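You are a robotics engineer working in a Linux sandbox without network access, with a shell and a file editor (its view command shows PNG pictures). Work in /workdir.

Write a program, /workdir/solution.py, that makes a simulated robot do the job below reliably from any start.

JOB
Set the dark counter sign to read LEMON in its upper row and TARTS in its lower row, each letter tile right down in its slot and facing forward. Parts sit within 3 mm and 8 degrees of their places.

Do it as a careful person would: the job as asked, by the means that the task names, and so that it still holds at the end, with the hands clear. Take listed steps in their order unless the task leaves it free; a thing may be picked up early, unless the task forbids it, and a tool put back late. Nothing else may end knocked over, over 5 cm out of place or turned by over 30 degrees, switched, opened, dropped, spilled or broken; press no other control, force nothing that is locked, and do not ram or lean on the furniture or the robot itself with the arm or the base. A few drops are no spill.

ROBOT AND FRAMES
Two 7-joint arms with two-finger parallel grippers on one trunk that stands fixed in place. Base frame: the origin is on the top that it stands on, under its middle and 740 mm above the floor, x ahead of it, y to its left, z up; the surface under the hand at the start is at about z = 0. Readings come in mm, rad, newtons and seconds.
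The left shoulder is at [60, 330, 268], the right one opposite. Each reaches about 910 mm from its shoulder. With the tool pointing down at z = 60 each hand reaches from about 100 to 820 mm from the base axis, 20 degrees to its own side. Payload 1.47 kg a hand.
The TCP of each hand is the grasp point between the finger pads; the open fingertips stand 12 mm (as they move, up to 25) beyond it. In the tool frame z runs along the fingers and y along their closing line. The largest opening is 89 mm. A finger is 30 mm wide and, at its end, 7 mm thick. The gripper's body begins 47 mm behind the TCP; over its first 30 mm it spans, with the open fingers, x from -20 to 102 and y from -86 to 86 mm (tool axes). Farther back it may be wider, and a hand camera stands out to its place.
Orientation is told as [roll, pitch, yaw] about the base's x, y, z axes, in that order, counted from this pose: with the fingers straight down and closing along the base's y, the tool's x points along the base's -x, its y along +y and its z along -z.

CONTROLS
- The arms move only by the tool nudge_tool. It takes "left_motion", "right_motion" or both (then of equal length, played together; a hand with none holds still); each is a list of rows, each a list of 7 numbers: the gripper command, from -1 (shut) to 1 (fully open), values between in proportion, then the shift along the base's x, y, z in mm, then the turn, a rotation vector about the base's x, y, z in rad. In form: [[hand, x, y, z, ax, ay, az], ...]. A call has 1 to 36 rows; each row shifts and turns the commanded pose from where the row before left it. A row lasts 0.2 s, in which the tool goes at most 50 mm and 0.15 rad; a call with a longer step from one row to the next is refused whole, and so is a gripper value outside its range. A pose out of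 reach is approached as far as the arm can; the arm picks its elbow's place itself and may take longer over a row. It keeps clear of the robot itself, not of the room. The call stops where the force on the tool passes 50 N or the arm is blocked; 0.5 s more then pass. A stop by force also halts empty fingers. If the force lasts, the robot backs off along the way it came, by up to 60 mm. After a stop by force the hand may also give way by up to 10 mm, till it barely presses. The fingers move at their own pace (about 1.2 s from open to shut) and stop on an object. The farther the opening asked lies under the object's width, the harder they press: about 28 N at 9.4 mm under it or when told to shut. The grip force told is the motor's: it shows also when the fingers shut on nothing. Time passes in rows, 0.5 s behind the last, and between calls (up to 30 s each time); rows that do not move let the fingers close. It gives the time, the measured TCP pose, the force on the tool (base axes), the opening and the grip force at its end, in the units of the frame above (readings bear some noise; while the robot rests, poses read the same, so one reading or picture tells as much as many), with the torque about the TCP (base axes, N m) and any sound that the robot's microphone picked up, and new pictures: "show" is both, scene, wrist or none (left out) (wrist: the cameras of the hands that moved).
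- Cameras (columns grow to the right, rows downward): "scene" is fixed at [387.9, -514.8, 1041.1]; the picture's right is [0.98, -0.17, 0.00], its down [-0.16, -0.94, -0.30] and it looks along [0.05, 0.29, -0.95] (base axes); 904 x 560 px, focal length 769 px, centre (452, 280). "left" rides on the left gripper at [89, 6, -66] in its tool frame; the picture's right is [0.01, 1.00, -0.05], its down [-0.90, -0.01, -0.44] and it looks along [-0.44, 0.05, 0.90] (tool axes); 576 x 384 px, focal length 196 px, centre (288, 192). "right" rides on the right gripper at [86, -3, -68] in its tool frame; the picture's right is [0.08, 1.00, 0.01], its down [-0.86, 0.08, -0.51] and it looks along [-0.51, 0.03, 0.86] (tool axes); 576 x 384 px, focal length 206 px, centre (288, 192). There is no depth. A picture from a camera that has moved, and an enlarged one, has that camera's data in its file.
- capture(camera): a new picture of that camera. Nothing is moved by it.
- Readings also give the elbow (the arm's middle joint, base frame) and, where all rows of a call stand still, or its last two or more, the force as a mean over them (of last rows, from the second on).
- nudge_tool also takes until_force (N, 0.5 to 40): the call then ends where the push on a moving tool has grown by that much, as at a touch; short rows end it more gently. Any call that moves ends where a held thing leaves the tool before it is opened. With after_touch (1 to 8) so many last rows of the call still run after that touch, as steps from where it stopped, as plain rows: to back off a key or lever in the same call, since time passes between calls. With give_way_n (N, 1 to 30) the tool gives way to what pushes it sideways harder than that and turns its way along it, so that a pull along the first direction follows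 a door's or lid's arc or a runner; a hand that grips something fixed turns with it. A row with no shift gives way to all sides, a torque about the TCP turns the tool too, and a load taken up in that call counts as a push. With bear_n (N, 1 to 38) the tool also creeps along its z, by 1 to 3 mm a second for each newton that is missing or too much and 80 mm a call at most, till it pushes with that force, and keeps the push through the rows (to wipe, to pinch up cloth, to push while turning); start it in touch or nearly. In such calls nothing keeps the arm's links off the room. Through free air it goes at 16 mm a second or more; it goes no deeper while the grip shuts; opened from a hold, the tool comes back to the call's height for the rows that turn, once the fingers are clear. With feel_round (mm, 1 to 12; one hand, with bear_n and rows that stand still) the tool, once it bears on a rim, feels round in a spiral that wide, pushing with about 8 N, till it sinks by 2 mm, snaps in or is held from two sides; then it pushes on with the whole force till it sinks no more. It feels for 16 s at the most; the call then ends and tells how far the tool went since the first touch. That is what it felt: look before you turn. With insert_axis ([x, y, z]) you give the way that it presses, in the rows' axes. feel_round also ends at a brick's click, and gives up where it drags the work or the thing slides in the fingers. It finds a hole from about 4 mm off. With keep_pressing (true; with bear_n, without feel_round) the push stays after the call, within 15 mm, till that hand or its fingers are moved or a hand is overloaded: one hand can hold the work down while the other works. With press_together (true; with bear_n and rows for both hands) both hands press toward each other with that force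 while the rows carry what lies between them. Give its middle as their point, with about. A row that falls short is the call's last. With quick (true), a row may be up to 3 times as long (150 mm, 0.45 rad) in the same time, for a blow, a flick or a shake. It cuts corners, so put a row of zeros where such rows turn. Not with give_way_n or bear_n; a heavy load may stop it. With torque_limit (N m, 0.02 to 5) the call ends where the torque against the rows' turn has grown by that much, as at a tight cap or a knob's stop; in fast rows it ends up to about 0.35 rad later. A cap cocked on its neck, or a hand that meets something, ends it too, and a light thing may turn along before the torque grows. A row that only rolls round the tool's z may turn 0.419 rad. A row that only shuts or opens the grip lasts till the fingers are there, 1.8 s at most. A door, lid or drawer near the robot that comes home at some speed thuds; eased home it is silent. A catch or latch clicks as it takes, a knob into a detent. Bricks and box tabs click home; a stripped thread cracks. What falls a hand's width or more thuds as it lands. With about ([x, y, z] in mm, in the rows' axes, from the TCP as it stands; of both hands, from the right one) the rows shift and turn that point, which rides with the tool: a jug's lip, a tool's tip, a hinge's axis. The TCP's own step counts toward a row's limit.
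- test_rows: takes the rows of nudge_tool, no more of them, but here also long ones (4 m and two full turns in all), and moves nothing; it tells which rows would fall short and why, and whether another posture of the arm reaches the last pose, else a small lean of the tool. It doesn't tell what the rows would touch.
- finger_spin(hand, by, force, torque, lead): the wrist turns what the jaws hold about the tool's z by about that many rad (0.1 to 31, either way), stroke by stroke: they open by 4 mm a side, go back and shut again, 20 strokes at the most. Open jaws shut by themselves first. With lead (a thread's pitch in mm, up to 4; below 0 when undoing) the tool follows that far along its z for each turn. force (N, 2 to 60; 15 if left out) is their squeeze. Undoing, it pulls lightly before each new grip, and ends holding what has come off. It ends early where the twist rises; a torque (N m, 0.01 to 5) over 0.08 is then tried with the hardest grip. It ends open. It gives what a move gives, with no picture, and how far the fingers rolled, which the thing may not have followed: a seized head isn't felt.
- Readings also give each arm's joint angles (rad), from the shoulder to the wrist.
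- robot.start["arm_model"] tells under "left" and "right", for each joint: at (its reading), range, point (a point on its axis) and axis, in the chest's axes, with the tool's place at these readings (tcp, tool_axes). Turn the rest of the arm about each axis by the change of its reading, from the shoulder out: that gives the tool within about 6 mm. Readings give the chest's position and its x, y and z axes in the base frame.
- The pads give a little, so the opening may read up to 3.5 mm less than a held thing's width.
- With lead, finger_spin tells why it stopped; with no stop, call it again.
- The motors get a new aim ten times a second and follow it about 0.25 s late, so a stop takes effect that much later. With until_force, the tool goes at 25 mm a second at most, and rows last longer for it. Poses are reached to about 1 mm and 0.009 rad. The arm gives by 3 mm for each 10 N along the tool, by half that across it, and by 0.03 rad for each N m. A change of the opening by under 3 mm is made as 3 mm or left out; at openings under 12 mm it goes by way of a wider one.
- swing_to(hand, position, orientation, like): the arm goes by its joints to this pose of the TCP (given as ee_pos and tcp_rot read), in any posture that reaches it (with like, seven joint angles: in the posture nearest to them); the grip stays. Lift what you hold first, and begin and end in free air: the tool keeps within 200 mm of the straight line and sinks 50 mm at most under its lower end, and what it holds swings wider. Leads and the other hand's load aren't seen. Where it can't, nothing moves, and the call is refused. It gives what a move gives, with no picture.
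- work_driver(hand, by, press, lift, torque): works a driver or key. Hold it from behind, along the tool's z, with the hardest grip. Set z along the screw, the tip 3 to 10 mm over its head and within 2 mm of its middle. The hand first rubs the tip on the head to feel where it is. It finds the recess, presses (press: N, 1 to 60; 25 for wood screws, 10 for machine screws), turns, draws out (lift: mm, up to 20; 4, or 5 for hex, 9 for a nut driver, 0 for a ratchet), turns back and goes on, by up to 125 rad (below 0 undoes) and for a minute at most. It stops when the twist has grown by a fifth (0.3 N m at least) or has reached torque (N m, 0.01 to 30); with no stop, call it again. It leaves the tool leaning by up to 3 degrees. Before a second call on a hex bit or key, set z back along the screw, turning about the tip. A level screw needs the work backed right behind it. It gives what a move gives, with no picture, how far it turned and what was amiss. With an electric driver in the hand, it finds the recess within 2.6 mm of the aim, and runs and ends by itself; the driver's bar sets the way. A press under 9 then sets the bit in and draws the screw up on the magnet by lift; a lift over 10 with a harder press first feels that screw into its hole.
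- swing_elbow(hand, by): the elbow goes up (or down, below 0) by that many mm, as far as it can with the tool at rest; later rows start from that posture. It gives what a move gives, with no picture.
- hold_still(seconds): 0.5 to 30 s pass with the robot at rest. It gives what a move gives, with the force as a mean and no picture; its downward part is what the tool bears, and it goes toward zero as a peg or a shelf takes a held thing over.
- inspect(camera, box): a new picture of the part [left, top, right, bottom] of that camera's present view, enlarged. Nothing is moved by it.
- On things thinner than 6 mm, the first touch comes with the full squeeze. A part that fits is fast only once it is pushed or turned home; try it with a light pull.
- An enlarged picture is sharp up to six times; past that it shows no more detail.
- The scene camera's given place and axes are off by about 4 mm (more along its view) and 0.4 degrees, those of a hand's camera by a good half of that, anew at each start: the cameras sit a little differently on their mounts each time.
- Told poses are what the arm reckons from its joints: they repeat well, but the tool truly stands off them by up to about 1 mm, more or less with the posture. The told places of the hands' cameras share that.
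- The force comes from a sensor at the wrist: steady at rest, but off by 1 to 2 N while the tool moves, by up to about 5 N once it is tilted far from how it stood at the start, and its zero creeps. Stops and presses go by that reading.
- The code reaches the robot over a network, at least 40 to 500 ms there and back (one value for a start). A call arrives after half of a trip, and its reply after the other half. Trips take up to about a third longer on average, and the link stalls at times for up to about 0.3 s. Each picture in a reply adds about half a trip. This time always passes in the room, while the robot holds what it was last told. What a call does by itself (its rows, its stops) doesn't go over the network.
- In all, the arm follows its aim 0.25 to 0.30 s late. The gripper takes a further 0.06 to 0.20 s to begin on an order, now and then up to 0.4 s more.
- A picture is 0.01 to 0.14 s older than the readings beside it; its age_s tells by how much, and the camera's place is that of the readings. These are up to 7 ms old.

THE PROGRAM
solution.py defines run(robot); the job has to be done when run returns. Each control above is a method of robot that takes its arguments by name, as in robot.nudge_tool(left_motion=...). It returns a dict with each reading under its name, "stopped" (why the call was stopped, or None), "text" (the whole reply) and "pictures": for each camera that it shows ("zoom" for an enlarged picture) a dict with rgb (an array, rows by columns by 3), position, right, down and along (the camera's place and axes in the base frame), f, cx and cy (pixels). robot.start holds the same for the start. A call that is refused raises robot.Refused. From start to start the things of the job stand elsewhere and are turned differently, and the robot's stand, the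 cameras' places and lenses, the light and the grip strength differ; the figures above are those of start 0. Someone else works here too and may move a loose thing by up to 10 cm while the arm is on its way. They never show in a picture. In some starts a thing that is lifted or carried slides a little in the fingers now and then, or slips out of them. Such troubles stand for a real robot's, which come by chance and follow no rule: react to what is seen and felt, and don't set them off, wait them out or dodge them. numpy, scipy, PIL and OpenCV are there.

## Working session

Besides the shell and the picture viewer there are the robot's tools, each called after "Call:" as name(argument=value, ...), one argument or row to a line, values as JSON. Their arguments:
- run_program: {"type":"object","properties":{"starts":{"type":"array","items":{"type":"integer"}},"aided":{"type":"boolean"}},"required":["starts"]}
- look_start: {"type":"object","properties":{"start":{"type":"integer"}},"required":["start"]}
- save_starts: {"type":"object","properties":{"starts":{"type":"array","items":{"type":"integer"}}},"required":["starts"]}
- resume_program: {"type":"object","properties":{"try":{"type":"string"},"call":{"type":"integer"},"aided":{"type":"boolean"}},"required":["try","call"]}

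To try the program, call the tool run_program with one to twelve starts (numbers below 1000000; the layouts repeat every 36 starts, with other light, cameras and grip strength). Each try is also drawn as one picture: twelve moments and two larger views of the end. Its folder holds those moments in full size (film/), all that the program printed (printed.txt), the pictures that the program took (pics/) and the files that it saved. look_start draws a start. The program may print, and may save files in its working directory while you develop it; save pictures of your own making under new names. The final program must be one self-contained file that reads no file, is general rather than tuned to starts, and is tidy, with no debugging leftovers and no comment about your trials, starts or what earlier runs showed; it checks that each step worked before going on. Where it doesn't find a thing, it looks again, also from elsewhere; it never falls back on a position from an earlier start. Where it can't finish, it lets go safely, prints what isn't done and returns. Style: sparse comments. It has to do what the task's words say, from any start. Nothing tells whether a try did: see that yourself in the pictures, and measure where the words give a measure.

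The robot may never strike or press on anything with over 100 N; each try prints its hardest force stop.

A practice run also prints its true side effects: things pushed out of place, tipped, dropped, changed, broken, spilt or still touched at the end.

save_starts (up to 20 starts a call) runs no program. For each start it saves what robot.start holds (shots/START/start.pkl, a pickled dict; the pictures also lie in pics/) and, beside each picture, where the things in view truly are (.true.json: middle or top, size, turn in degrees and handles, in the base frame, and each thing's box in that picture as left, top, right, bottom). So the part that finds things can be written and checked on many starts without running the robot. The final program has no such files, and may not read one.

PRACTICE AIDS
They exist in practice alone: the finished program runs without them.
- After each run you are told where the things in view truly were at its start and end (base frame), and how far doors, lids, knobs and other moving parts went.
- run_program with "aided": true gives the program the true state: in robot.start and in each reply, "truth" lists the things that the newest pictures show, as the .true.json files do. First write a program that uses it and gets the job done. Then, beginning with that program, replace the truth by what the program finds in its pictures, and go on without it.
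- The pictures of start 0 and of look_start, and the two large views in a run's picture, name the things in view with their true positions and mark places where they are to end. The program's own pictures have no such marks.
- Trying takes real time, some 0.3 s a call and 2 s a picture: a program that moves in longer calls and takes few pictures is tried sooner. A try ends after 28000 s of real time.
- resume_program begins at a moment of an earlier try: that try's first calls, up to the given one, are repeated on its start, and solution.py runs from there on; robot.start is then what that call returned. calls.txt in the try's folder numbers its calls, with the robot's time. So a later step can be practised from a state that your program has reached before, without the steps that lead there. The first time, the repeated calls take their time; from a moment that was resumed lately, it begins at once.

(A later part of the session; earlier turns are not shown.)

Call:
run_program(
  starts=[117,122,125,126,129,123],
  aided=true,
)

```text
start 117: the program ran to its end; ended at 214 s after 118 calls; force stops 0; side effects: none; picture: runs/032_start117/film.png
truly, at the start (base frame, mm): counter sign middle [380.0, -25.0, 18.0], turned -137.0 degrees; letter t tile middle [472.0, -386.0, 19.0], turned 27.0 degrees; letter r tile middle [164.0, 85.0, 31.0], turned -50.0 degrees; letter t tile middle [404.0, -319.0, 19.0], turned 125.0 degrees; letter s tile middle [348.0, -191.0, 19.0], turned 177.0 degrees; letter l tile middle [89.0, 195.0, -1.0], turned 9.0 degrees; letter e tile middle [499.0, -249.0, 60.0], turned 145.0 degrees; letter m tile middle [426.0, -200.0, 60.0], turned 145.0 degrees; letter o tile middle [232.0, 84.0, 60.0], turned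 -50.0 degrees; letter n tile middle [247.0, -21.0, 19.0], turned 126.0 degrees; letter p tile middle [462.0, -225.0, 60.0], turned -35.0 degrees; letter h tile middle [260.0, 50.0, 60.0], turned -51.0 degrees; letter u tile middle [535.0, -274.0, 60.0], turned -35.0 degrees; letter block middle [465.0, -260.0, 18.0], turned -35.0 degrees; letter c tile middle [204.0, 118.0, 60.0], turned -51.0 degrees; sign card middle [673.0, -82.0, 88.0], turned -18.0 degrees
truly, at the end (base frame, mm): counter sign middle [380.0, -25.0, 18.0], turned -137.0 degrees; letter t tile middle [472.0, -386.0, 19.0], turned 27.0 degrees; letter a tile middle [176.0, 152.0, 60.0], turned 129.0 degrees; letter r tile middle [164.0, 85.0, 31.0], turned -50.0 degrees; letter t tile middle [404.0, -319.0, 19.0], turned 125.0 degrees; letter s tile middle [348.0, -191.0, 19.0], turned 177.0 degrees; letter l tile middle [89.0, 195.0, -1.0], turned 9.0 degrees; letter e tile middle [499.0, -249.0, 60.0], turned 145.0 degrees; letter m tile middle [426.0, -200.0, 60.0], turned 145.0 degrees; letter o tile middle [232.0, 84.0, 60.0], turned -50.0 degrees; letter n tile middle [247.0, -21.0, 19.0], turned 126.0 degrees; letter u tile middle [535.0, -274.0, 60.0], turned -35.0 degrees; letter h tile middle [260.0, 50.0, 60.0], turned -51.0 degrees; letter p tile middle [462.0, -225.0, 60.0], turned -35.0 degrees; letter c tile middle [204.0, 118.0, 60.0], turned -51.0 degrees; letter block middle [465.0, -260.0, 18.0], turned -35.0 degrees
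[91] surveyed 14 158.9
[118] GOOD 14 of 14 ['c1', 'l1', 's1', 'l1'] blocks 2 clutter 1 ['glass storage jar', 'lid']
[118] The sign reads LEMON TARTS.
[118] calls 119 pics 62 real 256 cpu 83 MB 350

start 122: the program ran to its end; ended at 150 s after 83 calls; force stops 0; side effects: none; picture: runs/032_start122/film.png
truly, at the start (base frame, mm): counter sign middle [451.0, 42.0, 23.0], turned -62.0 degrees; letter t tile middle [182.0, -231.0, 2.0], turned 34.0 degrees; letter a tile middle [318.0, -291.0, 67.0], turned -136.0 degrees; letter r tile middle [415.0, 368.0, 37.0], turned 80.0 degrees; letter t tile middle [197.0, -152.0, 24.0], turned 135.0 degrees; letter s tile middle [258.0, -31.0, 24.0], turned -120.0 degrees; letter l tile middle [385.0, -225.0, 67.0], turned 44.0 degrees; letter e tile middle [406.0, 322.0, 37.0], turned -101.0 degrees; letter m tile middle [469.0, 358.0, 67.0], turned 79.0 degrees; letter o tile middle [452.0, 265.0, 67.0], turned 80.0 degrees; letter n tile middle [272.0, 175.0, 24.0], turned -78.0 degrees; letter p tile middle [351.0, -258.0, 67.0], turned -136.0 degrees; letter u tile middle [284.0, -323.0, 67.0], turned -136.0 degrees; letter block middle [314.0, -253.0, 23.0], turned -136.0 degrees; letter h tile middle [443.0, 219.0, 67.0], turned -101.0 degrees; sign card middle [612.0, -220.0, 95.0], turned -111.0 degrees
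truly, at the end (base frame, mm): counter sign middle [451.0, 42.0, 23.0], turned -62.0 degrees; letter t tile middle [182.0, -231.0, 2.0], turned 34.0 degrees; letter a tile middle [318.0, -291.0, 67.0], turned -136.0 degrees; letter r tile middle [415.0, 368.0, 37.0], turned 80.0 degrees; letter t tile middle [197.0, -152.0, 24.0], turned 135.0 degrees; letter s tile middle [258.0, -31.0, 24.0], turned -120.0 degrees; letter l tile middle [385.0, -225.0, 67.0], turned 44.0 degrees; letter e tile middle [406.0, 322.0, 37.0], turned -101.0 degrees; letter m tile middle [469.0, 358.0, 67.0], turned 79.0 degrees; letter o tile middle [452.0, 265.0, 67.0], turned 80.0 degrees; letter n tile middle [272.0, 175.0, 24.0], turned -78.0 degrees; letter c tile middle [460.0, 312.0, 67.0], turned -101.0 degrees; letter h tile middle [443.0, 219.0, 67.0], turned -101.0 degrees; letter u tile middle [284.0, -323.0, 67.0], turned -136.0 degrees; letter block middle [427.0, 294.0, 23.0], turned -101.0 degrees; letter p tile middle [351.0, -258.0, 67.0], turned -136.0 degrees
[58] surveyed 14 100.0
[82] GOOD 14 of 14 ['c1', 'l1', 's0', 'l2'] blocks 2 clutter 1 ['glass storage jar', 'lid', 'soya drink carton']
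[83] The sign reads LEMON TARTS.
[83] calls 84 pics 45 real 207 cpu 58 MB 274

start 125: the program ran to its end; ended at 159 s after 93 calls; force stops 0; side effects: none; picture: runs/032_start125/film.png
truly, at the start (base frame, mm): counter sign middle [248.0, -327.0, 20.0], turned -33.0 degrees; letter t tile middle [67.0, -672.0, 21.0], turned -57.0 degrees; letter a tile middle [223.0, -42.0, 62.0], turned 80.0 degrees; letter r tile middle [253.0, -493.0, 62.0], turned -110.0 degrees; letter t tile middle [76.0, -534.0, 21.0], turned 98.0 degrees; letter s tile middle [55.0, -434.0, 21.0], turned -114.0 degrees; letter l tile middle [184.0, 150.0, 1.0], turned 16.0 degrees; letter e tile middle [179.0, 10.0, 33.0], turned 80.0 degrees; letter m tile middle [238.0, 45.0, 62.0], turned 80.0 degrees; letter o tile middle [223.0, -575.0, 62.0], turned -110.0 degrees; letter n tile middle [203.0, -187.0, 21.0], turned 122.0 degrees; lid middle [609.0, 93.0, 156.0], turned -49.0 degrees; glass storage jar middle [609.0, 93.0, 74.0], turned -49.0 degrees; letter u tile middle [208.0, -617.0, 62.0], turned -110.0 degrees; letter p tile middle [238.0, -534.0, 62.0], turned -110.0 degrees; letter block middle [204.0, -545.0, 20.0], turned -110.0 degrees
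truly, at the end (base frame, mm): counter sign middle [248.0, -327.0, 20.0], turned -33.0 degrees; letter t tile middle [67.0, -672.0, 21.0], turned -57.0 degrees; letter a tile middle [223.0, -42.0, 62.0], turned 80.0 degrees; letter r tile middle [253.0, -493.0, 62.0], turned -110.0 degrees; letter t tile middle [76.0, -534.0, 21.0], turned 98.0 degrees; letter s tile middle [55.0, -434.0, 21.0], turned -114.0 degrees; letter l tile middle [184.0, 150.0, 1.0], turned 16.0 degrees; letter e tile middle [179.0, 10.0, 33.0], turned 80.0 degrees; letter m tile middle [238.0, 45.0, 62.0], turned 80.0 degrees; letter o tile middle [223.0, -575.0, 62.0], turned -110.0 degrees; letter n tile middle [203.0, -187.0, 21.0], turned 122.0 degrees; letter c tile middle [230.0, 1.0, 62.0], turned -100.0 degrees; letter h tile middle [215.0, -85.0, 62.0], turned -100.0 degrees; letter block middle [199.0, -15.0, 20.0], turned -100.0 degrees; lid middle [609.0, 93.0, 156.0], turned -49.0 degrees; glass storage jar middle [609.0, 93.0, 74.0], turned -49.0 degrees
[61] surveyed 14 103.8
[91] GOOD 14 of 14 ['c0', 'l0', 'l1', 's0'] blocks 2 clutter 3 ['glass storage jar', 'lid']
[93] The sign reads LEMON TARTS.
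[93] calls 94 pics 52 real 219 cpu 61 MB 290

start 126: the program ran to its end; ended at 162 s after 90 calls; force stops 0; side effects: none; picture: runs/032_start126/film.png
truly, at the start (base frame, mm): counter sign middle [320.0, -136.0, 17.0], turned -157.0 degrees; letter t tile middle [303.0, -557.0, 18.0], turned 12.0 degrees; letter a tile middle [169.0, 60.0, 58.0], turned -115.0 degrees; letter r tile middle [490.0, -311.0, 58.0], turned -102.0 degrees; letter t tile middle [431.0, -343.0, 30.0], turned 78.0 degrees; letter s tile middle [279.0, -318.0, 18.0], turned 102.0 degrees; letter l tile middle [195.0, 240.0, -2.0], turned -25.0 degrees; letter e tile middle [206.0, 140.0, 58.0], turned -115.0 degrees; letter m tile middle [141.0, 122.0, 30.0], turned 65.0 degrees; letter o tile middle [472.0, -396.0, 58.0], turned -102.0 degrees; letter n tile middle [81.0, -18.0, -2.0], turned 121.0 degrees; letter p tile middle [481.0, -354.0, 58.0], turned -102.0 degrees; letter c tile middle [188.0, 100.0, 58.0], turned -115.0 degrees; lid middle [579.0, 465.0, 154.0], turned -90.0 degrees; letter h tile middle [151.0, 21.0, 58.0], turned -115.0 degrees; letter block middle [449.0, -369.0, 17.0], turned -102.0 degrees
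truly, at the end (base frame, mm): counter sign middle [320.0, -136.0, 17.0], turned -157.0 degrees; letter t tile middle [303.0, -557.0, 18.0], turned 12.0 degrees; letter a tile middle [169.0, 60.0, 58.0], turned -115.0 degrees; letter r tile middle [490.0, -311.0, 58.0], turned -102.0 degrees; letter t tile middle [431.0, -343.0, 30.0], turned 78.0 degrees; letter s tile middle [279.0, -318.0, 18.0], turned 102.0 degrees; letter l tile middle [195.0, 240.0, -2.0], turned -25.0 degrees; letter e tile middle [206.0, 140.0, 58.0], turned -115.0 degrees; letter m tile middle [141.0, 122.0, 30.0], turned 65.0 degrees; letter o tile middle [472.0, -396.0, 58.0], turned -102.0 degrees; letter n tile middle [81.0, -18.0, -2.0], turned 121.0 degrees; letter h tile middle [151.0, 21.0, 58.0], turned -115.0 degrees; letter c tile middle [188.0, 100.0, 58.0], turned -115.0 degrees; letter block middle [153.0, 92.0, 17.0], turned -115.0 degrees; letter u tile middle [462.0, -439.0, 58.0], turned -102.0 degrees; letter p tile middle [481.0, -354.0, 58.0], turned -102.0 degrees
[60] surveyed 14 108.0
[89] GOOD 14 of 14 ['c0', 'l1', 'l1', 's1'] blocks 2 clutter 1 ['glass storage jar', 'lid']
[90] The sign reads LEMON TARTS.
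[90] calls 91 pics 51 real 203 cpu 56 MB 284

start 129: the program ran to its end; ended at 213 s after 108 calls; force stops 0; side effects: none; picture: runs/032_start129/film.png
truly, at the start (base frame, mm): counter sign middle [389.0, 112.0, 21.0], turned 26.0 degrees; letter t tile middle [30.0, -108.0, 22.0], turned 39.0 degrees; letter a tile middle [206.0, -93.0, 63.0], turned -148.0 degrees; letter r tile middle [281.0, -45.0, 63.0], turned 33.0 degrees; letter t tile middle [96.0, 58.0, 22.0], turned -151.0 degrees; letter s tile middle [202.0, 63.0, 12.0], turned -48.0 degrees; letter l tile middle [693.0, 375.0, 22.0], turned -147.0 degrees; letter e tile middle [630.0, 143.0, 34.0], turned -149.0 degrees; letter m tile middle [706.0, 189.0, 34.0], turned 31.0 degrees; letter o tile middle [771.0, 167.0, 63.0], turned -147.0 degrees; letter n tile middle [695.0, 121.0, 63.0], turned -149.0 degrees; sign card middle [418.0, -159.0, 96.0], turned -166.0 degrees; letter p tile middle [244.0, -69.0, 63.0], turned -147.0 degrees; letter u tile middle [169.0, -117.0, 63.0], turned -147.0 degrees; letter block middle [210.0, -58.0, 21.0], turned -147.0 degrees; letter h tile middle [657.0, 98.0, 63.0], turned -149.0 degrees
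truly, at the end (base frame, mm): counter sign middle [389.0, 112.0, 21.0], turned 26.0 degrees; letter t tile middle [30.0, -108.0, 22.0], turned 39.0 degrees; letter a tile middle [206.0, -93.0, 63.0], turned -148.0 degrees; letter r tile middle [281.0, -45.0, 63.0], turned 33.0 degrees; letter t tile middle [96.0, 58.0, 22.0], turned -151.0 degrees; letter s tile middle [202.0, 63.0, 12.0], turned -48.0 degrees; letter l tile middle [693.0, 375.0, 22.0], turned -147.0 degrees; letter e tile middle [630.0, 143.0, 34.0], turned -149.0 degrees; letter m tile middle [706.0, 189.0, 34.0], turned 31.0 degrees; letter o tile middle [771.0, 167.0, 63.0], turned -147.0 degrees; letter n tile middle [695.0, 121.0, 63.0], turned -149.0 degrees; letter u tile middle [169.0, -117.0, 63.0], turned -147.0 degrees; letter p tile middle [244.0, -69.0, 63.0], turned -147.0 degrees; letter block middle [210.0, -58.0, 21.0], turned -147.0 degrees; letter c tile middle [733.0, 144.0, 63.0], turned -149.0 degrees; letter h tile middle [657.0, 98.0, 63.0], turned -149.0 degrees
[78] surveyed 14 157.4
[108] GOOD 14 of 14 ['c1', 's2', 'l1', 'l2'] blocks 2 clutter 3 ['glass storage jar', 'lid']
[108] The sign reads LEMON TARTS.
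[108] calls 109 pics 49 real 262 cpu 84 MB 307

start 123: the program ran to its end; ended at 376 s after 143 calls; force stops 0; side effects: none; picture: runs/032_start123/film.png
truly, at the start (base frame, mm): counter sign middle [512.0, 26.0, 17.0], turned -83.0 degrees; letter t tile middle [803.0, -103.0, 18.0], turned 99.0 degrees; letter a tile middle [113.0, 116.0, 59.0], turned 180.0 degrees; letter r tile middle [689.0, 72.0, 59.0], turned -10.0 degrees; letter t tile middle [686.0, -114.0, 18.0], turned -174.0 degrees; letter s tile middle [629.0, -142.0, 18.0], turned 78.0 degrees; letter l tile middle [85.0, 6.0, 18.0], turned -129.0 degrees; letter e tile middle [202.0, 115.0, 59.0], turned 180.0 degrees; letter m tile middle [776.0, 57.0, 59.0], turned 170.0 degrees; letter o tile middle [157.0, 63.0, 30.0], turned 0.0 degrees; letter n tile middle [275.0, 14.0, 18.0], turned 40.0 degrees; letter h tile middle [246.0, 115.0, 59.0], turned 0.0 degrees; letter c tile middle [158.0, 115.0, 59.0], turned 0.0 degrees; letter block middle [180.0, 87.0, 17.0], turned 0.0 degrees; letter p tile middle [732.0, 65.0, 59.0], turned -10.0 degrees; sign card middle [775.0, 196.0, 84.0], turned -10.0 degrees
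truly, at the end (base frame, mm): counter sign middle [512.0, 26.0, 17.0], turned -83.0 degrees; letter t tile middle [803.0, -103.0, 18.0], turned 99.0 degrees; letter a tile middle [113.0, 116.0, 59.0], turned 180.0 degrees; letter r tile middle [689.0, 72.0, 59.0], turned -10.0 degrees; letter t tile middle [686.0, -114.0, 18.0], turned -174.0 degrees; letter s tile middle [629.0, -142.0, 18.0], turned 78.0 degrees; letter l tile middle [85.0, 6.0, 18.0], turned -129.0 degrees; letter e tile middle [202.0, 115.0, 59.0], turned 180.0 degrees; letter m tile middle [776.0, 57.0, 59.0], turned 170.0 degrees; letter o tile middle [157.0, 63.0, 30.0], turned 0.0 degrees; letter n tile middle [275.0, 14.0, 18.0], turned 40.0 degrees; sign card middle [775.0, 196.0, 84.0], turned -10.0 degrees; letter p tile middle [732.0, 65.0, 59.0], turned -10.0 degrees; letter u tile middle [820.0, 50.0, 59.0], turned -10.0 degrees; letter block middle [750.0, 34.0, 17.0], turned -10.0 degrees
[1] The left hand cannot look round: no free way for the arm
[108] surveyed 14 288.1
[142] GOOD 14 of 14 ['c2', 'l1', 's3', 'l2'] blocks 2 clutter 5 ['glass storage jar', 'lid']
[143] The sign reads LEMON TARTS.
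[143] calls 144 pics 59 real 405 cpu 149 MB 336
```

```bash
cd /workdir && cat src/a_geometry.py src/b_arm.py
```

```text
"""Sets the counter sign to LEMON / TARTS: maps the counter, reads the tiles, seats and checks each."""
import itertools
from collections import namedtuple
from functools import cached_property

import cv2
import numpy as np
from scipy import ndimage
from scipy.spatial.transform import Rotation

WORDS = ("LEMON", "TARTS")
HANDS = ("left", "right")
X, Y, Z = np.eye(3)
TOOL_DOWN = np.diag([-1.0, 1.0, -1.0])
FULL_OPEN = 89.0


class Trouble(Exception):
    """A step did not work."""


class Surprise(Trouble):
    """Things are not as the map has them; the robot has to look again before it goes on."""


# ---------------------------------------------------------------- geometry

def turn(vector):
    return Rotation.from_rotvec(vector).as_matrix()


def turn_of(matrix):
    return Rotation.from_matrix(matrix).as_rotvec()


def norm(v):
    return np.sqrt(np.sum(np.square(v), axis=-1))


def unit(v):
    return v / np.maximum(norm(v), 1e-9)[..., None]


def wrap(angle):
    return (angle + np.pi) % (2 * np.pi) - np.pi


def angle_between(a, b):
    return float(norm(turn_of(a[:3, :3] @ b[:3, :3].T)))


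def frame(position=(0, 0, 0), axes=np.eye(3)):
    position, axes = np.asarray(position, float), np.asarray(axes, float)
    T = np.zeros(np.broadcast_shapes(position.shape[:-1], axes.shape[:-2]) + (4, 4))
    T[..., :3, :3], T[..., :3, 3], T[..., 3, 3] = axes, position, 1
    return T


def inverse(T):
    return np.linalg.inv(T)


def apply(T, points):
    return np.asarray(points, float) @ np.swapaxes(T[..., :3, :3], -1, -2) + T[..., None, :3, 3]


def shifted(T, shift):
    return frame(T[..., :3, 3] + shift, T[..., :3, :3])


def grid(*axes):
    return np.stack(np.meshgrid(*axes, indexing="ij"), -1).reshape(-1, len(axes)).astype(float)


def box(T, low, high, rounding=0.0):
    """A solid (frame, half sizes, radius of its upright edges) between two corners given in T."""
    low, high = np.asarray(low, float), np.asarray(high, float)
    return T @ frame((low + high) / 2), np.abs(high - low) / 2, rounding


def corners(solid):
    return apply(solid[0], grid((-1, 1), (-1, 1), (-1, 1)) * solid[1])


def distance_to(solids, points):
    """Signed distance from each point to the nearest solid."""
    flat = points.reshape(-1, 3)
    best = np.full(len(flat), 150.0)
    for T, half, rounding in solids:
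        q = np.abs((flat - T[:3, 3]) @ T[:3, :3]) - half
        near = np.flatnonzero((q[:, 0] < best) & (q[:, 1] < best) & (q[:, 2] < best))
        a, b, c = q[near, 0] + rounding, q[near, 1] + rounding, q[near, 2]
        side = np.hypot(np.maximum(a, 0), np.maximum(b, 0)) + np.minimum(np.maximum(a, b), 0) - rounding
        d = np.hypot(np.maximum(side, 0), np.maximum(c, 0)) + np.minimum(np.maximum(side, c), 0)
        best[near] = np.minimum(best[near], d)
    return best.reshape(points.shape[:-1])


def hidden(eyes, points, solids, grow=0.0):
    """Whether a solid, grown by so much, lies between each eye and its point."""
    rays = eyes - points
    out = np.zeros(rays.shape[:-1], bool)
    points, rays = np.broadcast_to(points, rays.shape).reshape(-1, 3), rays.reshape(-1, 3)
    aside = np.array([rays[:, 1], -rays[:, 0]]) / (np.hypot(rays[:, 0], rays[:, 1]) + 1e-9)
    passing = aside[0] * points[:, 0] + aside[1] * points[:, 1]
    for T, half, rounding in solids:
        axes, near = T[:3, :3], np.flatnonzero(np.abs(T[:2, 3] @ aside - passing) < norm(half + grow))
        if rounding:
            axes = np.c_[axes, axes @ unit(X + Y), axes @ unit(X - Y)]
            half = np.r_[half, [(half[0] + half[1] - 2 * rounding) / np.sqrt(2) + rounding] * 2]
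        offsets, slopes = axes.T @ (points[near] - T[:3, 3]).T, axes.T @ rays[near].T + 1e-9
        middles, spans = -offsets / slopes, (half + grow)[:, None] / np.abs(slopes)
        out.flat[near[(middles - spans).max(0, initial=0) < (middles + spans).min(0, initial=1)]] = True
    return out


def behind_balls(eye, points, balls):
    rays = points - eye
    to_ball = balls[:, :3] - eye
    along = np.clip(unit(rays) @ to_ball.T, 0, norm(rays)[:, None])
    miss = norm(to_ball) ** 2 - 2 * along * (unit(rays) @ to_ball.T) + along ** 2
    return ((miss < balls[:, 3] ** 2) & (along > 0)).any(1)


# ---------------------------------------------------------------- the robot's own shape

# Balls (link, x, y, z, radius) about the right shoulder, with all joints at zero; the left arm mirrors them.
LINK_BALLS = np.array([
    (1, 0, 0, -55, 50), (1, 0, 0, 0, 50), (1, 0, 45, 0, 48),
    (2, 0, 78, 0, 51), (2, 0, 84, 60, 46), (2, 0, 78, 120, 51), (2, 0, 15, 120, 50), (2, 0, 0, 175, 49),
    (3, 12, 0, 235, 48), (3, 50, 0, 290, 47), (3, 52, -40, 293, 46),
    (4, 52, -70, 293, 48), (4, 14, -76, 345, 43), (4, -25, -68, 398, 46), (4, -25, -5, 402, 44),
    (4, -25, 0, 455, 42),
    (5, -25, -8, 505, 40), (5, -25, -45, 545, 35), (5, -25, -68, 590, 35), (5, -25, -58, 635, 43),
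    (6, -25, -5, 635, 44), (6, -65, 0, 640, 44), (6, -101, 0, 600, 45), (6, -101, 0, 665, 42),
    (6, -101, 0, 715, 54)], float)


def tip_reach(width):
    """How far the fingertips stand beyond the TCP: they swing on 55 mm links."""
    return np.sqrt(55.0 ** 2 - (width / 2 - 9) ** 2) - 29.8


def finger_balls(width):
    tip, pad = tip_reach(width), width / 2
    plate = grid(np.linspace(-11.5, 11.5, 5), [pad + 3.5], tip - np.linspace(3.5, 38, 7), [3.7])
    ends = grid((-14.5, 14.5), (pad + 1, pad + 6), [tip - 0.5], [0.6])
    back = grid((-8, 0, 8), [pad + 9], tip - np.linspace(16, 40, 4), [4.7])
    pivot, joint = np.array([35.0, -91.0]), np.array([pad + 26, tip - 61])
    along = unit(joint - pivot)
    bend = pivot + 42 * along + 18 * np.array([along[1], -along[0]])
    links = [(0, y, z, 10.5) for y, z in
             ((pad + 10, tip - 47), (pad + 18, tip - 55), joint - (1, 1), (joint + bend) / 2, bend, (bend + pivot) / 2)]
    one = np.vstack([plate, ends, back, links])
    return np.vstack([one, one * (1, -1, 1, 1)])


def rough_finger_balls(width):
    tip, pad = tip_reach(width), width / 2
    return np.array([(0, s * y, z, r) for s in (-1, 1) for y, z, r in
                     ((pad + 4, tip - 10, 19), (pad + 10, tip - 38, 20), (pad + 25, tip - 72, 22))])


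def palm_balls(lens):
    front = grid([0], np.linspace(-32, 32, 4), [-64], [23])
    middle = grid([0], (-22, 0, 22), [-90], [32])
    back = grid([0], (-13, 13), [-125], [41])
    case = grid([-45], [0], (-108, -90), [22])
    camera = [(*(lens + (5, 0, -9)), 22), (*(lens * 0.75 + (4, 0, -42)), 14), (*(lens * 0.5 + (8, 0, -72)), 14)]
    return np.vstack([front, middle, back, case, camera])


def hand_solids(tool, width):
    tip, pad = tip_reach(width), width / 2
    solids = [box(tool, (-22, -52, -150), (22, 52, -46)), box(tool, (-38, -52, -150), (38, 52, -85))]
    for s in (-1, 1):
        solids += [box(tool, (-16, s * pad, tip - 44), (16, s * (pad + 7), tip)),
                   box(tool, (-13, s * (pad + 6), tip - 44), (13, s * (pad + 14), tip - 10)),
                   box(tool, (-11, s * (pad + 2), -95), (11, s * (pad + 22), tip - 38)),
                   box(tool, (-11, s * 10, -95), (11, s * (pad + 44), tip - 48))]
    return solids


def trunk_solids():
    """The mast between the arms: its foot, its plate, its head and room for its leaning post."""
    origin = frame()
    posts = [box(frame((-8, 0, 105), turn(-lean * Y)), (-20, -17, 0), (20, 17, 640), 12) for lean in (0.21, 0.255)]
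    return [box(origin, (-54, -54, -12), (54, 54, 46), 54), box(origin, (-45, -42, 40), (45, 42, 88), 30),
            box(origin, (-112, -28, 85), (74, 28, 111), 6), box(origin, (-185, -55, 715), (-55, 55, 880)), *posts]


class Arm:
    """Kinematics of one arm; joint vectors may come in batches."""

    def __init__(self, model, chest):
        self.limits = np.array(model["range"], float)
        T, axes, points = frame(chest), [], []
        for at, point, axis in zip(model["at"], model["point"], unit(np.array(model["axis"], float))):
            axes.append(T[:3, :3] @ axis)
            points.append(apply(T, [point])[0])
            T = T @ frame(point, turn(-at * axis)) @ frame(-np.array(point))
        self.axes, self.points = np.array(axes), np.array(points)
        self.tool = T @ frame(model["tcp"], turn(turn_of(np.array(model["tool_axes"]).T)))
        self.shoulder = self.points[0]
        self.signs = np.sign(self.axes.sum(1))
        self.bulk = LINK_BALLS[:, 1:4] * (1, -np.sign(self.shoulder[1]), 1) + self.shoulder
        self.skews = [np.cross(np.eye(3), a) for a in self.axes]
        foot = frame(self.shoulder * (1, 1, 0))
        self.base = [box(foot, (-48, -48, 0), (48, 48, 215), 48), box(foot, (-64, -64, -12), (64, 64, 16), 64),
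                     box(foot, (-94, -78, -12), (76, 78, 2)), box(foot, (-100, -25, 0), (0, 25, 65))]
        self.core = [box(foot, (-36, -2, 56), (22, 2, 62)), box(foot, (0, 0, 62), (9, 0, 260))]

    def links(self, q):
        q = np.atleast_2d(q)
        out = [frame(np.zeros((len(q), 3)))]
        for i, K in enumerate(self.skews):
            R = np.eye(3) + np.sin(q[:, i, None, None]) * K + (1 - np.cos(q[:, i, None, None])) * (K @ K)
            out.append(out[-1] @ frame(self.points[i] - R @ self.points[i], R))
        return np.stack(out, 1)

    def pose(self, q):
        T = self.links(q)[:, 7] @ self.tool
        return T if np.ndim(q) == 2 else T[0]

    def balls(self, q, on_tool):
        """Centres (n, balls, 3) and radii of the links' balls, then of those given in the tool frame."""
        links = self.links(q)
        own = links[:, LINK_BALLS[:, 0].astype(int)]
        centres = np.einsum("nkij,kj->nki", own[..., :3, :3], self.bulk) + own[..., :3, 3]
        tool = apply(links[:, 7] @ self.tool, on_tool[:, :3])
        return np.concatenate([centres, tool], 1), np.r_[LINK_BALLS[:, 4], on_tool[:, 3]]

    def follow(self, goals, q, rounds=30, clamp=False):
        """Least joint motion from q to the goals, and whether each was reached."""
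        q = np.array(q, float, ndmin=2)
        goals = np.broadcast_to(goals, (len(q), 4, 4))
        busy = np.arange(len(q))
        for _ in range(rounds):
            links = self.links(q[busy])
            tool = links[:, 7] @ self.tool
            error = np.c_[(goals[busy, :3, 3] - tool[:, :3, 3]) / 300,
                          turn_of(goals[busy, :3, :3] @ tool[:, :3, :3].swapaxes(1, 2))]
            far = norm(error) > 3e-4
            busy, links, tool, error = busy[far], links[far, :7], tool[far], error[far]
            if not len(busy):
                break
            axes = np.einsum("nkij,kj->nki", links[..., :3, :3], self.axes)
            points = np.einsum("nkij,kj->nki", links[..., :3, :3], self.points) + links[..., :3, 3]
            Jt = np.concatenate([np.cross(axes, tool[:, None, :3, 3] - points) / 300, axes], 2)
            step = (Jt @ np.linalg.solve(Jt.swapaxes(1, 2) @ Jt + 1e-3 * np.eye(6), error[..., None]))[..., 0]
            q[busy] += step * np.minimum(1, 0.3 / np.abs(step).max(1))[:, None]
            if clamp:
                q[:, :6] = np.clip(q[:, :6], self.limits[:6, 0] + 0.1, self.limits[:6, 1] - 0.1)
        reached = np.ones(len(q), bool)
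        reached[busy] = False
        return q, reached

    def slack(self, q):
        return np.minimum(q - self.limits[:, 0], self.limits[:, 1] - q).min(-1)

    def postures(self, goals, leans=(0.0,)):
        """Postures that reach the goals with the elbow leaning so far aside: (goal index, joints)."""
        goals = np.reshape(goals, (-1, 4, 4))
        index = np.repeat(np.arange(len(goals)), len(leans))
        lean = np.tile(leans, len(goals))
        G = goals[index]
        wrist = G[:, :3, 3] - 247 * G[:, :3, 2] - self.shoulder
        heading = np.arctan2(wrist[:, 1], wrist[:, 0])
        facing = turn(np.outer(heading, Z))
        wrist = wrist - 76 * unit(np.cross(G[:, :3, 2], facing[:, :, 1]))
        upper, fore, span = 297.7, 351.2, np.clip(norm(wrist), 125, 640)
        rise = np.arctan2(wrist[:, 2], np.sum(wrist * facing[:, :, 0], 1))
        pitch = np.pi / 2 - rise - np.arccos((upper ** 2 + span ** 2 - fore ** 2) / (2 * upper * span)) - 0.177
        elbow = np.pi + 0.4 - np.arccos((upper ** 2 + fore ** 2 - span ** 2) / (2 * upper * fore))
        upper_arm = turn(unit(wrist) * lean[:, None]) @ facing @ turn(np.outer(pitch, Y))
        hand = (upper_arm @ turn(np.outer(elbow, Y))).swapaxes(1, 2) @ G[:, :3, :3] @ self.tool[:3, :3].T
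        shoulder, wrist_joints = self._angles(upper_arm), self._angles(hand)
        shoulder = np.where((np.abs(shoulder[0][:, 2]) < np.pi / 2)[:, None], *shoulder)
        seeds = np.vstack([np.c_[shoulder, elbow, w] for w in wrist_joints])
        keep = np.abs(seeds[:, 4]) < 2.2
        index = np.tile(index, 2)[keep]
        q, reached = self.follow(goals[index], seeds[keep] * self.signs, clamp=True)
        q[:, 6] = wrap(q[:, 6])
        good = reached & (self.slack(q) > 0.06)
        return index[good], q[good]

    @staticmethod
    def _angles(R):
        """Both sets of z-y-z angles of the rotations."""
        a, c = np.arctan2(R[:, 1, 2], R[:, 0, 2]), np.arctan2(R[:, 2, 1], -R[:, 2, 0])
        b = np.arccos(np.clip(R[:, 2, 2], -1, 1))
        return np.c_[a, b, c], np.c_[wrap(a + np.pi), -b, wrap(c + np.pi)]
```

```bash
cd /workdir && cat src/f_rig.py
```

```text
# ---------------------------------------------------------------- moving the arms

TRAVEL_FLOOR, CEILING, ARM_GAP = 120.0, 850.0, 45.0
SWING_LEAN = -0.8  # with the upper arm farther back, a swing may end in another posture
JOINT_SWEEP = np.array([600.0, 650, 500, 550, 300, 280, 120])
STIFFNESS = 2.0  # N per mm by which the arm gives
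NO_BALLS = np.zeros((0, 4))
REST_SHAPES = ((-0.75, 2.15), (-0.45, 2.1), (-0.1, 1.75), (-0.2, 1.2), (-0.75, 1.85), (-0.5, 1.55))
REST_POSTURES = np.array([(heading, pitch, 0, elbow, 0, np.pi - pitch - elbow, 0)
                          for heading in np.arange(-2.8, 2.81, 0.2) for pitch, elbow in REST_SHAPES])


def other(hand):
    return HANDS[1 - HANDS.index(hand)]


def joint_distance(a, b):
    return norm((a - b) * JOINT_SWEEP)


def joint_line(a, b):
    return np.linspace(a, b, 2 + int(joint_distance(a, b) / 18))


def along_path(path):
    return np.vstack([joint_line(a, b) for a, b in zip(path, path[1:])])


def ball_gaps(a, a_radii, b, b_radii):
    """Least gap between two batches of balls."""
    squares = np.sum(a * a, -1)[..., None] + np.sum(b * b, -1)[..., None, :] - 2 * a @ np.swapaxes(b, -1, -2)
    return (np.sqrt(np.maximum(squares, 0)) - a_radii[:, None] - b_radii).min((-1, -2))


class Rig:
    """The robot with its readings, its cameras and collision-free motion."""

    def __init__(self, robot, scene):
        self.robot, self.scene, self.now = robot, scene, robot.start
        self.random = np.random.default_rng(0)
        self.arms = {h: Arm(robot.start["arm_model"][h], robot.start["chest position"]) for h in HANDS}
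        self.aim = {h: self.tool(h) for h in HANDS}
        self.grip = {h: FULL_OPEN for h in HANDS}
        self.held = dict.fromkeys(HANDS)  # tiles, posed in the tool's frame
        self.cameras = {name: Camera(name, p, self.aim.get(name)) for name, p in robot.start["pictures"].items()}
        self.palm = {h: palm_balls(self.cameras[h].mount[:3, 3]) for h in HANDS}
        self.body = scene.body = trunk_solids() + self.arms["left"].base + self.arms["right"].base
        self.pillars = [box(frame(arm.shoulder), (-50, -50, -250), (50, 50, 50), 50) for arm in self.arms.values()]

    def joints(self, hand):
        return np.array(self.now[f"{hand}_joint angles"], float)

    def tool(self, hand):
        axes = Rotation.from_euler("xyz", self.now[f"{hand}_tcp_rot"]).as_matrix() @ TOOL_DOWN
        return frame(self.now[f"{hand}_ee_pos"], axes)

    def width(self, hand):
        return float(np.clip(self.now[f"{hand}_width"], 0, FULL_OPEN))

    def carried(self, hand):
        """The held tile as it hangs in the room."""
        return self.held[hand].placed(self.tool(hand) @ self.held[hand].pose)

    def rough_balls(self, hand, q=None):
        tile = self.held[hand]
        load = np.c_[apply(tile.pose, [0 * Z, -26 * Z]), (29, 16)] if tile else NO_BALLS
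        on_tool = np.vstack([self.palm[hand], rough_finger_balls(self.width(hand)), load])
        return self.arms[hand].balls(self.joints(hand) if q is None else q, on_tool)

    def view(self, name, picture, enlarged=False):
        solids, balls = self.body, []
        for hand in HANDS:
            solids = solids + hand_solids(self.tool(hand), self.width(hand))
            solids += self.carried(hand).solids() if self.held[hand] else []
            centres, radii = self.arms[hand].balls(self.joints(hand), NO_BALLS if hand == name else self.palm[hand])
            balls.append(np.c_[centres[0], radii])
        return View(self.cameras[name], picture, enlarged, solids, np.vstack(balls), self.scene)

    def photo(self, name):
        return self.view(name, self.robot.capture(camera=name)["pictures"][name])

    def close_up(self, hand, points):
        """An enlarged picture of the part of the hand camera's view that holds the points."""
        camera = self.cameras[hand]
        local = apply(inverse(self.tool(hand) @ camera.mount @ camera.correction()), points)
        pixels = np.clip(camera.centre + camera.f * local[:, :2] / np.maximum(local[:, 2:], 1), 0, camera.size)
        half = camera.size / 2 * np.clip(np.max((np.ptp(pixels, axis=0) + 4) / camera.size), 1 / 6, 1)
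        middle = np.clip((pixels.min(0) + pixels.max(0)) / 2, half, camera.size - half)
        part = [int(round(v)) for v in (*(middle - half), *(middle + half))]
        return self.view(hand, self.robot.inspect(camera=hand, box=part)["pictures"]["zoom"], True)

    def _robot_room(self, centres, radii, margin):
        """Room left to the wall, the trunk, both arms' bases and the arm's own upper links."""
        link = np.r_[LINK_BALLS[:, 0], np.full(len(radii) - len(LINK_BALLS), 7)]
        wall = self.scene.counter.from_wall(centres) - radii - np.where(link <= 2, 8, 22)
        moving, outer, inner = link >= 3, link >= 5, link <= 2
        body = np.minimum(distance_to(self.body, centres[:, moving]), distance_to(self.pillars, centres[:, moving]) - 23)
        own = ball_gaps(centres[:, outer], radii[outer], centres[:, inner], radii[inner]) - 10
        hand_balls, forearm = link == 7, (link == 3) | (link == 4)
        folded = ball_gaps(centres[:, hand_balls], radii[hand_balls], centres[:, forearm], radii[forearm])
        return np.minimum(wall[:, 2:].min(1), np.min([(body - radii[moving]).min(1), own, folded], 0) - margin)

    def travel_room(self, hand, q, least_lean=SWING_LEAN):
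        """Room to spare, in mm, for passing through these postures above all the low things."""
        centres, radii = self.rough_balls(hand, q)
        floor = np.minimum(centres[..., 2] - TRAVEL_FLOOR, CEILING - centres[..., 2]) - radii
        things = distance_to(self.scene.tall_solids(), centres[:, 8:]) - radii[8:] - 18
        lean = 200 * (np.atleast_2d(q)[:, 1] - least_lean)
        room = np.min([floor.min(1), things.min(1), lean, self._robot_room(centres, radii, 16)], 0)
        return np.minimum(room, self.scene.counter.inset(centres[:, -1]) - 60) if self.held[hand] else room

    def work_room(self, hand, q, solids):
        """Room to spare for the links and the palm during slow work near the things."""
        centres, radii = self.arms[hand].balls(q, self.palm[hand])
        gaps = np.minimum(distance_to(solids, centres[:, 8:]), centres[:, 8:, 2] - self.scene.level) - radii[8:]
        return np.minimum(gaps.min(1) - 5, self._robot_room(centres, radii, 6))

    def padded_balls(self, hand, q=None):
        """The arm's balls with its share of the gap that the arms keep; the shoulder stays put and needs less."""
        centres, radii = self.rough_balls(hand, q)
        return centres, radii + np.interp(np.arange(len(radii)), (1, 8), (0, ARM_GAP / 2))

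    def arm_gap(self, hand, q):
        return ball_gaps(*self.padded_balls(hand, q), *self.padded_balls(other(hand)))

    def plan_path(self, hand, goal, past_arm):
        """Postures on a free way to the goal, or None; near its ends the way may be as tight as they are."""
        arm, start = self.arms[hand], self.joints(hand)

        def room(q):
            return np.minimum(self.travel_room(hand, q, -np.pi), self.arm_gap(hand, q) if past_arm else np.inf)

        def free_part(a, b):
            q = joint_line(a, b)
            eased = np.min([lack * ramp(joint_distance(q, end), 200, 60) for end, lack in zip(ends, lacks)], 0)
            return np.cumprod(room(q) >= eased).mean()

        ends = np.array([start, goal])
        lacks = np.minimum(room(ends), 0) - 2
        if lacks[1] < -20:
            return None
        if free_part(start, goal) == 1:
            return [start, goal]
        trees = [[[start]], [[goal]]]
        for attempt in range(900):
            grown = attempt % 2
            if attempt < 6:
                raised = shifted(arm.pose(ends[grown]), Z * 60 * (1 + attempt // 2))
                wish = arm.follow(raised, ends[grown])[0][0]
            elif attempt % 6 < 2:
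                wish = np.r_[self.random.choice(REST_POSTURES)[:6], ends[grown][6]]
            else:
                spread = min(0.25 + attempt / 200, 1.2)
                wish = start + self.random.random(7) * (goal - start) + self.random.normal(0, spread, 7)
            wish = np.clip(wish, arm.limits[:, 0] + 0.1, arm.limits[:, 1] - 0.1)
            wish[1] = max(wish[1], SWING_LEAN + 0.05)
            branch = min(trees[grown], key=lambda b: joint_distance(b[-1], wish))
            step = (wish - branch[-1]) * min(1, 400 / max(joint_distance(branch[-1], wish), 1))
            part = free_part(branch[-1], branch[-1] + step)
            if part < 0.25:
                continue
            trees[grown].append(branch + [branch[-1] + step * (part - 0.1)])
            facing = min(trees[1 - grown], key=lambda b: joint_distance(b[-1], trees[grown][-1][-1]))
            if free_part(trees[grown][-1][-1], facing[-1]) == 1:
                path = trees[grown][-1] + facing[::-1]
                return self._shortened(path[::-1] if grown else path, free_part)
        return None

    @staticmethod
    def _shortened(path, free_part):
        short, at = [path[0]], 0
        while at < len(path) - 1:
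            at = next(k for k in range(len(path) - 1, at, -1) if k == at + 1 or free_part(path[at], path[k]) == 1)
            short.append(path[at])
        return short

    def _swing(self, hand, a, b):
        """Goes from a to b by the joints, in parts that stay near the straight line and that the arm accepts."""
        track = self.arms[hand].pose(np.linspace(a, b, 9))
        places = track[:, :3, 3]
        direct = (norm(places - np.linspace(places[0], places[-1], 9)).max() < 130
                  and places[:, 2].min() > places[[0, -1], 2].min() - 25)
        if direct:
            angles = Rotation.from_matrix(track[-1, :3, :3] @ TOOL_DOWN).as_euler("xyz")
            try:
                self.now = self.robot.swing_to(hand=hand, position=places[-1].tolist(), orientation=angles.tolist(),
                                               like=b.tolist())
            except self.robot.Refused as refusal:
                if joint_distance(a, b) < 60:
                    raise Trouble(f"a swing was refused: {refusal}") from None
                direct = False
        if not direct:
            self._run_path(hand, [a, (a + b) / 2, b])
            return
        self.aim[hand] = self.tool(hand) if self.now["stopped"] else track[-1]
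        if self.now["stopped"]:
            raise Surprise(f"a swing ended early: {self.now['stopped']}")
        if norm(self.rough_balls(hand)[0] - self.rough_balls(hand, b)[0]).max() > 60:
            raise Trouble("the arm took another posture")

    def _run_path(self, hand, path):
        for a, b in zip(path, path[1:]):
            if joint_distance(a, b) > 3:
                self._swing(hand, a, b)

    def go(self, hand, goal, then=(), alone=False):
        """Travels to a posture; the other arm first makes way for that and for the postures to follow."""
        then, idle = np.vstack([goal, *then]), other(hand)
        for _ in range(2):
            path = self.plan_path(hand, goal, alone)
            if path is None:
                raise Trouble("no free way for the arm")
            if not (alone or self.make_way(idle, np.vstack([along_path(path)[1::2], then]))):
                path = self.make_way(idle, then) and self.plan_path(hand, goal, True)
            if path:
                return self._run_path(hand, path)
            self.make_way(hand, REST_POSTURES[::len(REST_SHAPES)])
        raise Trouble("the other arm cannot make way")

    def make_way(self, hand, needed):
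        """Parks this arm clear of the other arm's needed postures; whether it is clear of them."""
        if self.arm_gap(other(hand), needed).min() >= 0:
            return True
        now, wanted = self.joints(hand), self.padded_balls(other(hand), needed)
        rests = REST_POSTURES + np.clip(now[6], -2.5, 2.5) * np.eye(7)[6]
        rests = np.vstack([rests, rests + self.random.uniform(-1, 1, rests.shape) * (0.1, 0.1, 1.2, 0.3, 0.5, 0.4, 0.5)])
        rests = rests[np.minimum(self.travel_room(hand, rests), self.arm_gap(hand, rests)) > 0]
        gaps = np.array([ball_gaps(*self.padded_balls(hand, q), *wanted).min() for q in rests])
        inward = -rests[:, 0] * np.sign(self.arms[hand].shoulder[1])
        cost = (0.3 * joint_distance(rests, now) - 2 * np.minimum(gaps, 135) + 600 * ramp(inward, -1.0, 2.0)
                + 200 * (rests[:, 2] != 0))
        cost[gaps <= 0] = np.inf
        for _ in range(min(3, np.sum(gaps > 0))):
            rest = rests[cost.argmin()]
            if path := self.plan_path(hand, rest, True):
                self._run_path(hand, path)
                return True
            cost += 900 * ramp(np.abs(rests[:, 0] - rest[0]), 1.5, 0.3)
        return False

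    def rows(self, hand, poses, step):
        rows, at = [], self.aim[hand]
        for T in poses:
            shift, spin = T[:3, 3] - at[:3, 3], turn_of(T[:3, :3] @ at[:3, :3].T)
            count = 1 + int(max(norm(shift) / step, norm(spin) / min(0.12, step / 60)))
            rows += [[float(v) for v in (2 * self.grip[hand] / FULL_OPEN - 1, *shift / count, *spin / count)]] * count
            at = T
        return rows

    def line(self, hand, *poses, step=16.0, **options):
        """Moves straight through the poses; gives the reason if it was stopped."""
        rows = self.rows(hand, poses, step)
        for first in range(0, len(rows), 36):
            self.now = self.robot.nudge_tool(**{f"{hand}_motion": rows[first:first + 36]}, **options)
            if self.now["stopped"]:
                self.aim[hand] = self.tool(hand)
                return self.now["stopped"]
        self.aim[hand] = poses[-1]
        return "the arm fell short" if norm(self.tool(hand)[:3, 3] - poses[-1][:3, 3]) > 8 else None

    def move(self, hand, *poses, **options):
        if stopped := self.line(hand, *poses, **options):
            raise (Surprise if self.now["stopped"] else Trouble)(f"a move ended early: {stopped}")

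    def creep(self, hand, *poses):
        self.move(hand, *poses, step=5.0, until_force=7.0)

    def load(self, hand):
        return float(self.now[f"{hand}_contact_force"][2])

    def feel_down(self, hand, force):
        """Feels round for the hole under the held thing; whether it was felt to enter."""
        free = self.load(hand)
        self.now = self.robot.nudge_tool(**{f"{hand}_motion": self.rows(hand, [self.aim[hand]] * 3, 1)},
                                         bear_n=force, feel_round=2.5, insert_axis=[0, 0, -1])
        self.aim[hand] = shifted(self.tool(hand), (free - self.load(hand)) / STIFFNESS * Z)
        return "sank" in (self.now["stopped"] or "")

    def bear(self, hand, place, force):
        """Presses down in small steps, steering for the place, until the tool is there or meets that force."""
        for _ in range(20):
            way = place - self.tool(hand)[:3, 3]
            last = way[2] > 0 or self.load(hand) > force
            shift = np.r_[np.clip(0.8 * way[:2], -2, 2), 0 if last else -2.4]
            self.line(hand, shifted(self.aim[hand], shift), step=1.3)
            DEBUG.append(("bear", (self.tool(hand)[:3, 3] - place).round(1), self.now[f"{hand}_contact_force"]))
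            if last or self.now["stopped"]:
                break

    def is_caught(self, hand, free):
        """Lifts a little; whether more than the tile's weight hangs on the hand."""
        height = self.tool(hand)[2, 3]
        for _ in range(5):
            self.line(hand, shifted(self.aim[hand], 4 * Z), step=2.1)
            if self.load(hand) < free - 2.8:
                return True
            if self.tool(hand)[2, 3] > height + 3:
                break
        return False

    def back_off(self, hand, pose):
        """Goes to a pose just out of touch, where the arm is at its aim again."""
        self.line(hand, pose, step=4.0)
        self.aim[hand] = self.tool(hand)

    def set_grip(self, hand, width):
        if abs(width - self.grip[hand]) > 1:
            self.grip[hand] = float(width)
            self.line(hand, self.aim[hand])

    def travel_cost(self, hand, q):
        travel = np.abs(q - self.joints(hand))
        upright, flipped = np.abs(q[:, 1]) < 0.07, ramp(q[:, 5], 0.4, 0) + ramp(np.abs(q[:, 4]), 1.3, 2.3)
        return travel.max(1) + 0.3 * travel.sum(1) + 3.0 * (self.arm_gap(hand, q) < 0) + 2.0 * upright + 8.0 * flipped

    def stations(self, hand, tools):
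        """Free postures for the tool poses: (pose index, joints, cost of getting there)."""
        index, q = self.arms[hand].postures(tools, (0.0, self.random.uniform(-0.7, 0.7)))
        if len(q):
            free = (self.travel_room(hand, q) > 3) & (self.arms[hand].slack(q) > 0.12)
            index, q = index[free], q[free]
        if not len(q):
            return index, q, np.zeros(0)
        return index, q, self.travel_cost(hand, q)

    def tools_at(self, hand, eyes, lean):
        """Tool poses that put the camera at the eyes, pointing down within lean and turned at random."""
        count = len(eyes)
        tilt = np.c_[self.random.uniform(-lean, lean, (count, 2)), np.zeros(count)]
        axes = turn(tilt) @ turn(np.outer(self.random.uniform(-np.pi, np.pi, count), Z)) @ TOOL_DOWN
        return frame(eyes - axes @ self.cameras[hand].mount[:3, 3], axes)

    def in_sight(self, hand, tools, points):
        """For each tool pose and point, whether it is in the picture and not behind the fingers."""
        camera = self.cameras[hand]
        local = apply(inverse(tools @ camera.mount), points)
        pixels = camera.f * local[..., :2] / np.maximum(local[..., 2:], 1)
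        fingers = hand_solids(frame(), self.width(hand))
        return (np.all(np.abs(pixels) < camera.size / 2 - 8, -1)
                & ~hidden(camera.mount[:3, 3], apply(inverse(tools), points), fingers, 5))

    def seek_view(self, hands, eyes, points, gain):
        """Takes a camera to an eye with a high gain(eyes, which points they see); gives that hand and that gain."""
        scene = self.scene
        eyes = eyes[(scene.counter.from_wall(eyes) > 50) & (distance_to(self.body + scene.tall_solids(), eyes) > 70)]
        shoulders = [box(frame(arm.shoulder), (-65, -65, -60), (65, 65, 55), 65) for arm in self.arms.values()]
        clear = ~hidden(eyes[:, None], points, self.body + shoulders + scene.solids())
        promise, stuck = gain(eyes, clear), []
        for attempt in range(4):
            options = []
            for hand in hands:
                chance = promise ** (4 - attempt) * ramp(norm(eyes - self.arms[hand].shoulder), 900, 700)
                if chance.sum() > 0:
                    pick = self.random.choice(len(eyes), 600, p=chance / chance.sum())
                    tools = self.tools_at(hand, eyes[pick], 0.35 + 0.15 * attempt)
                    gains = gain(eyes[pick], clear[pick] & self.in_sight(hand, tools, points))
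                    top = np.argsort(-gains)[:250]
                    index, q, cost = self.stations(hand, tools[top])
                    cost += 10 * stuck.count(hand) ** 2
                    options += [(g / (1 + 0.1 * c), g, hand, p) for g, c, p in zip(gains[top][index], cost, q) if g > 0]
            for _, gained, hand, q in sorted(options, key=lambda o: -o[0])[:2]:
                try:
                    self.go(hand, q)
                    return hand, gained
                except Surprise:
                    raise
                except Trouble:
                    stuck.append(hand)
        return None, 0.0

    def eyes_over(self, points, spread, low, high, count=1200):
        eyes = points[self.random.integers(len(points), size=count)] + self.random.uniform(-spread, spread, (count, 3))
        return np.c_[eyes[:, :2], self.random.uniform(low, high, count)]

    def trace(self, hand, q, tools):
        """Joints (n, steps, 7) of straight moves through the tool poses (n, steps), and whether they can be made."""
        arm, passed, possible = self.arms[hand], [], True
        for k in range(tools.shape[1]):
            before, (q, reached) = q, arm.follow(tools[:, k], q, rounds=12)
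            possible = possible & reached & (arm.slack(q) > 0.05) & (np.abs(q - before).max(-1) < 0.6)
            passed.append(q)
        return np.stack(passed, 1), possible

    def rise(self, hand, height):
        """Brings all of the hand above the height: straight up if the arm can, else by a swing."""
        centres, radii = self.rough_balls(hand)
        lack = height - np.min(centres[0, len(LINK_BALLS):, 2] - radii[len(LINK_BALLS):])
        if lack <= 0:
            return
        tools = shifted(self.aim[hand], np.outer(np.linspace(0, lack, 6), Z))
        q, possible = self.trace(hand, self.joints(hand), tools[None])
        room = self.travel_room(hand, q[0])
        if possible[0] and room.min() > min(room[0], 0) - 5 and not self.line(hand, tools[-1], step=30):
            return
        eyes = self.eyes_over(tools[:, :3, 3], 250, height + 130, height + 160, 200)
        _, q, cost = self.stations(hand, self.tools_at(hand, eyes, 0.2))
        if len(q):
            self.go(hand, q[cost.argmin()])
```

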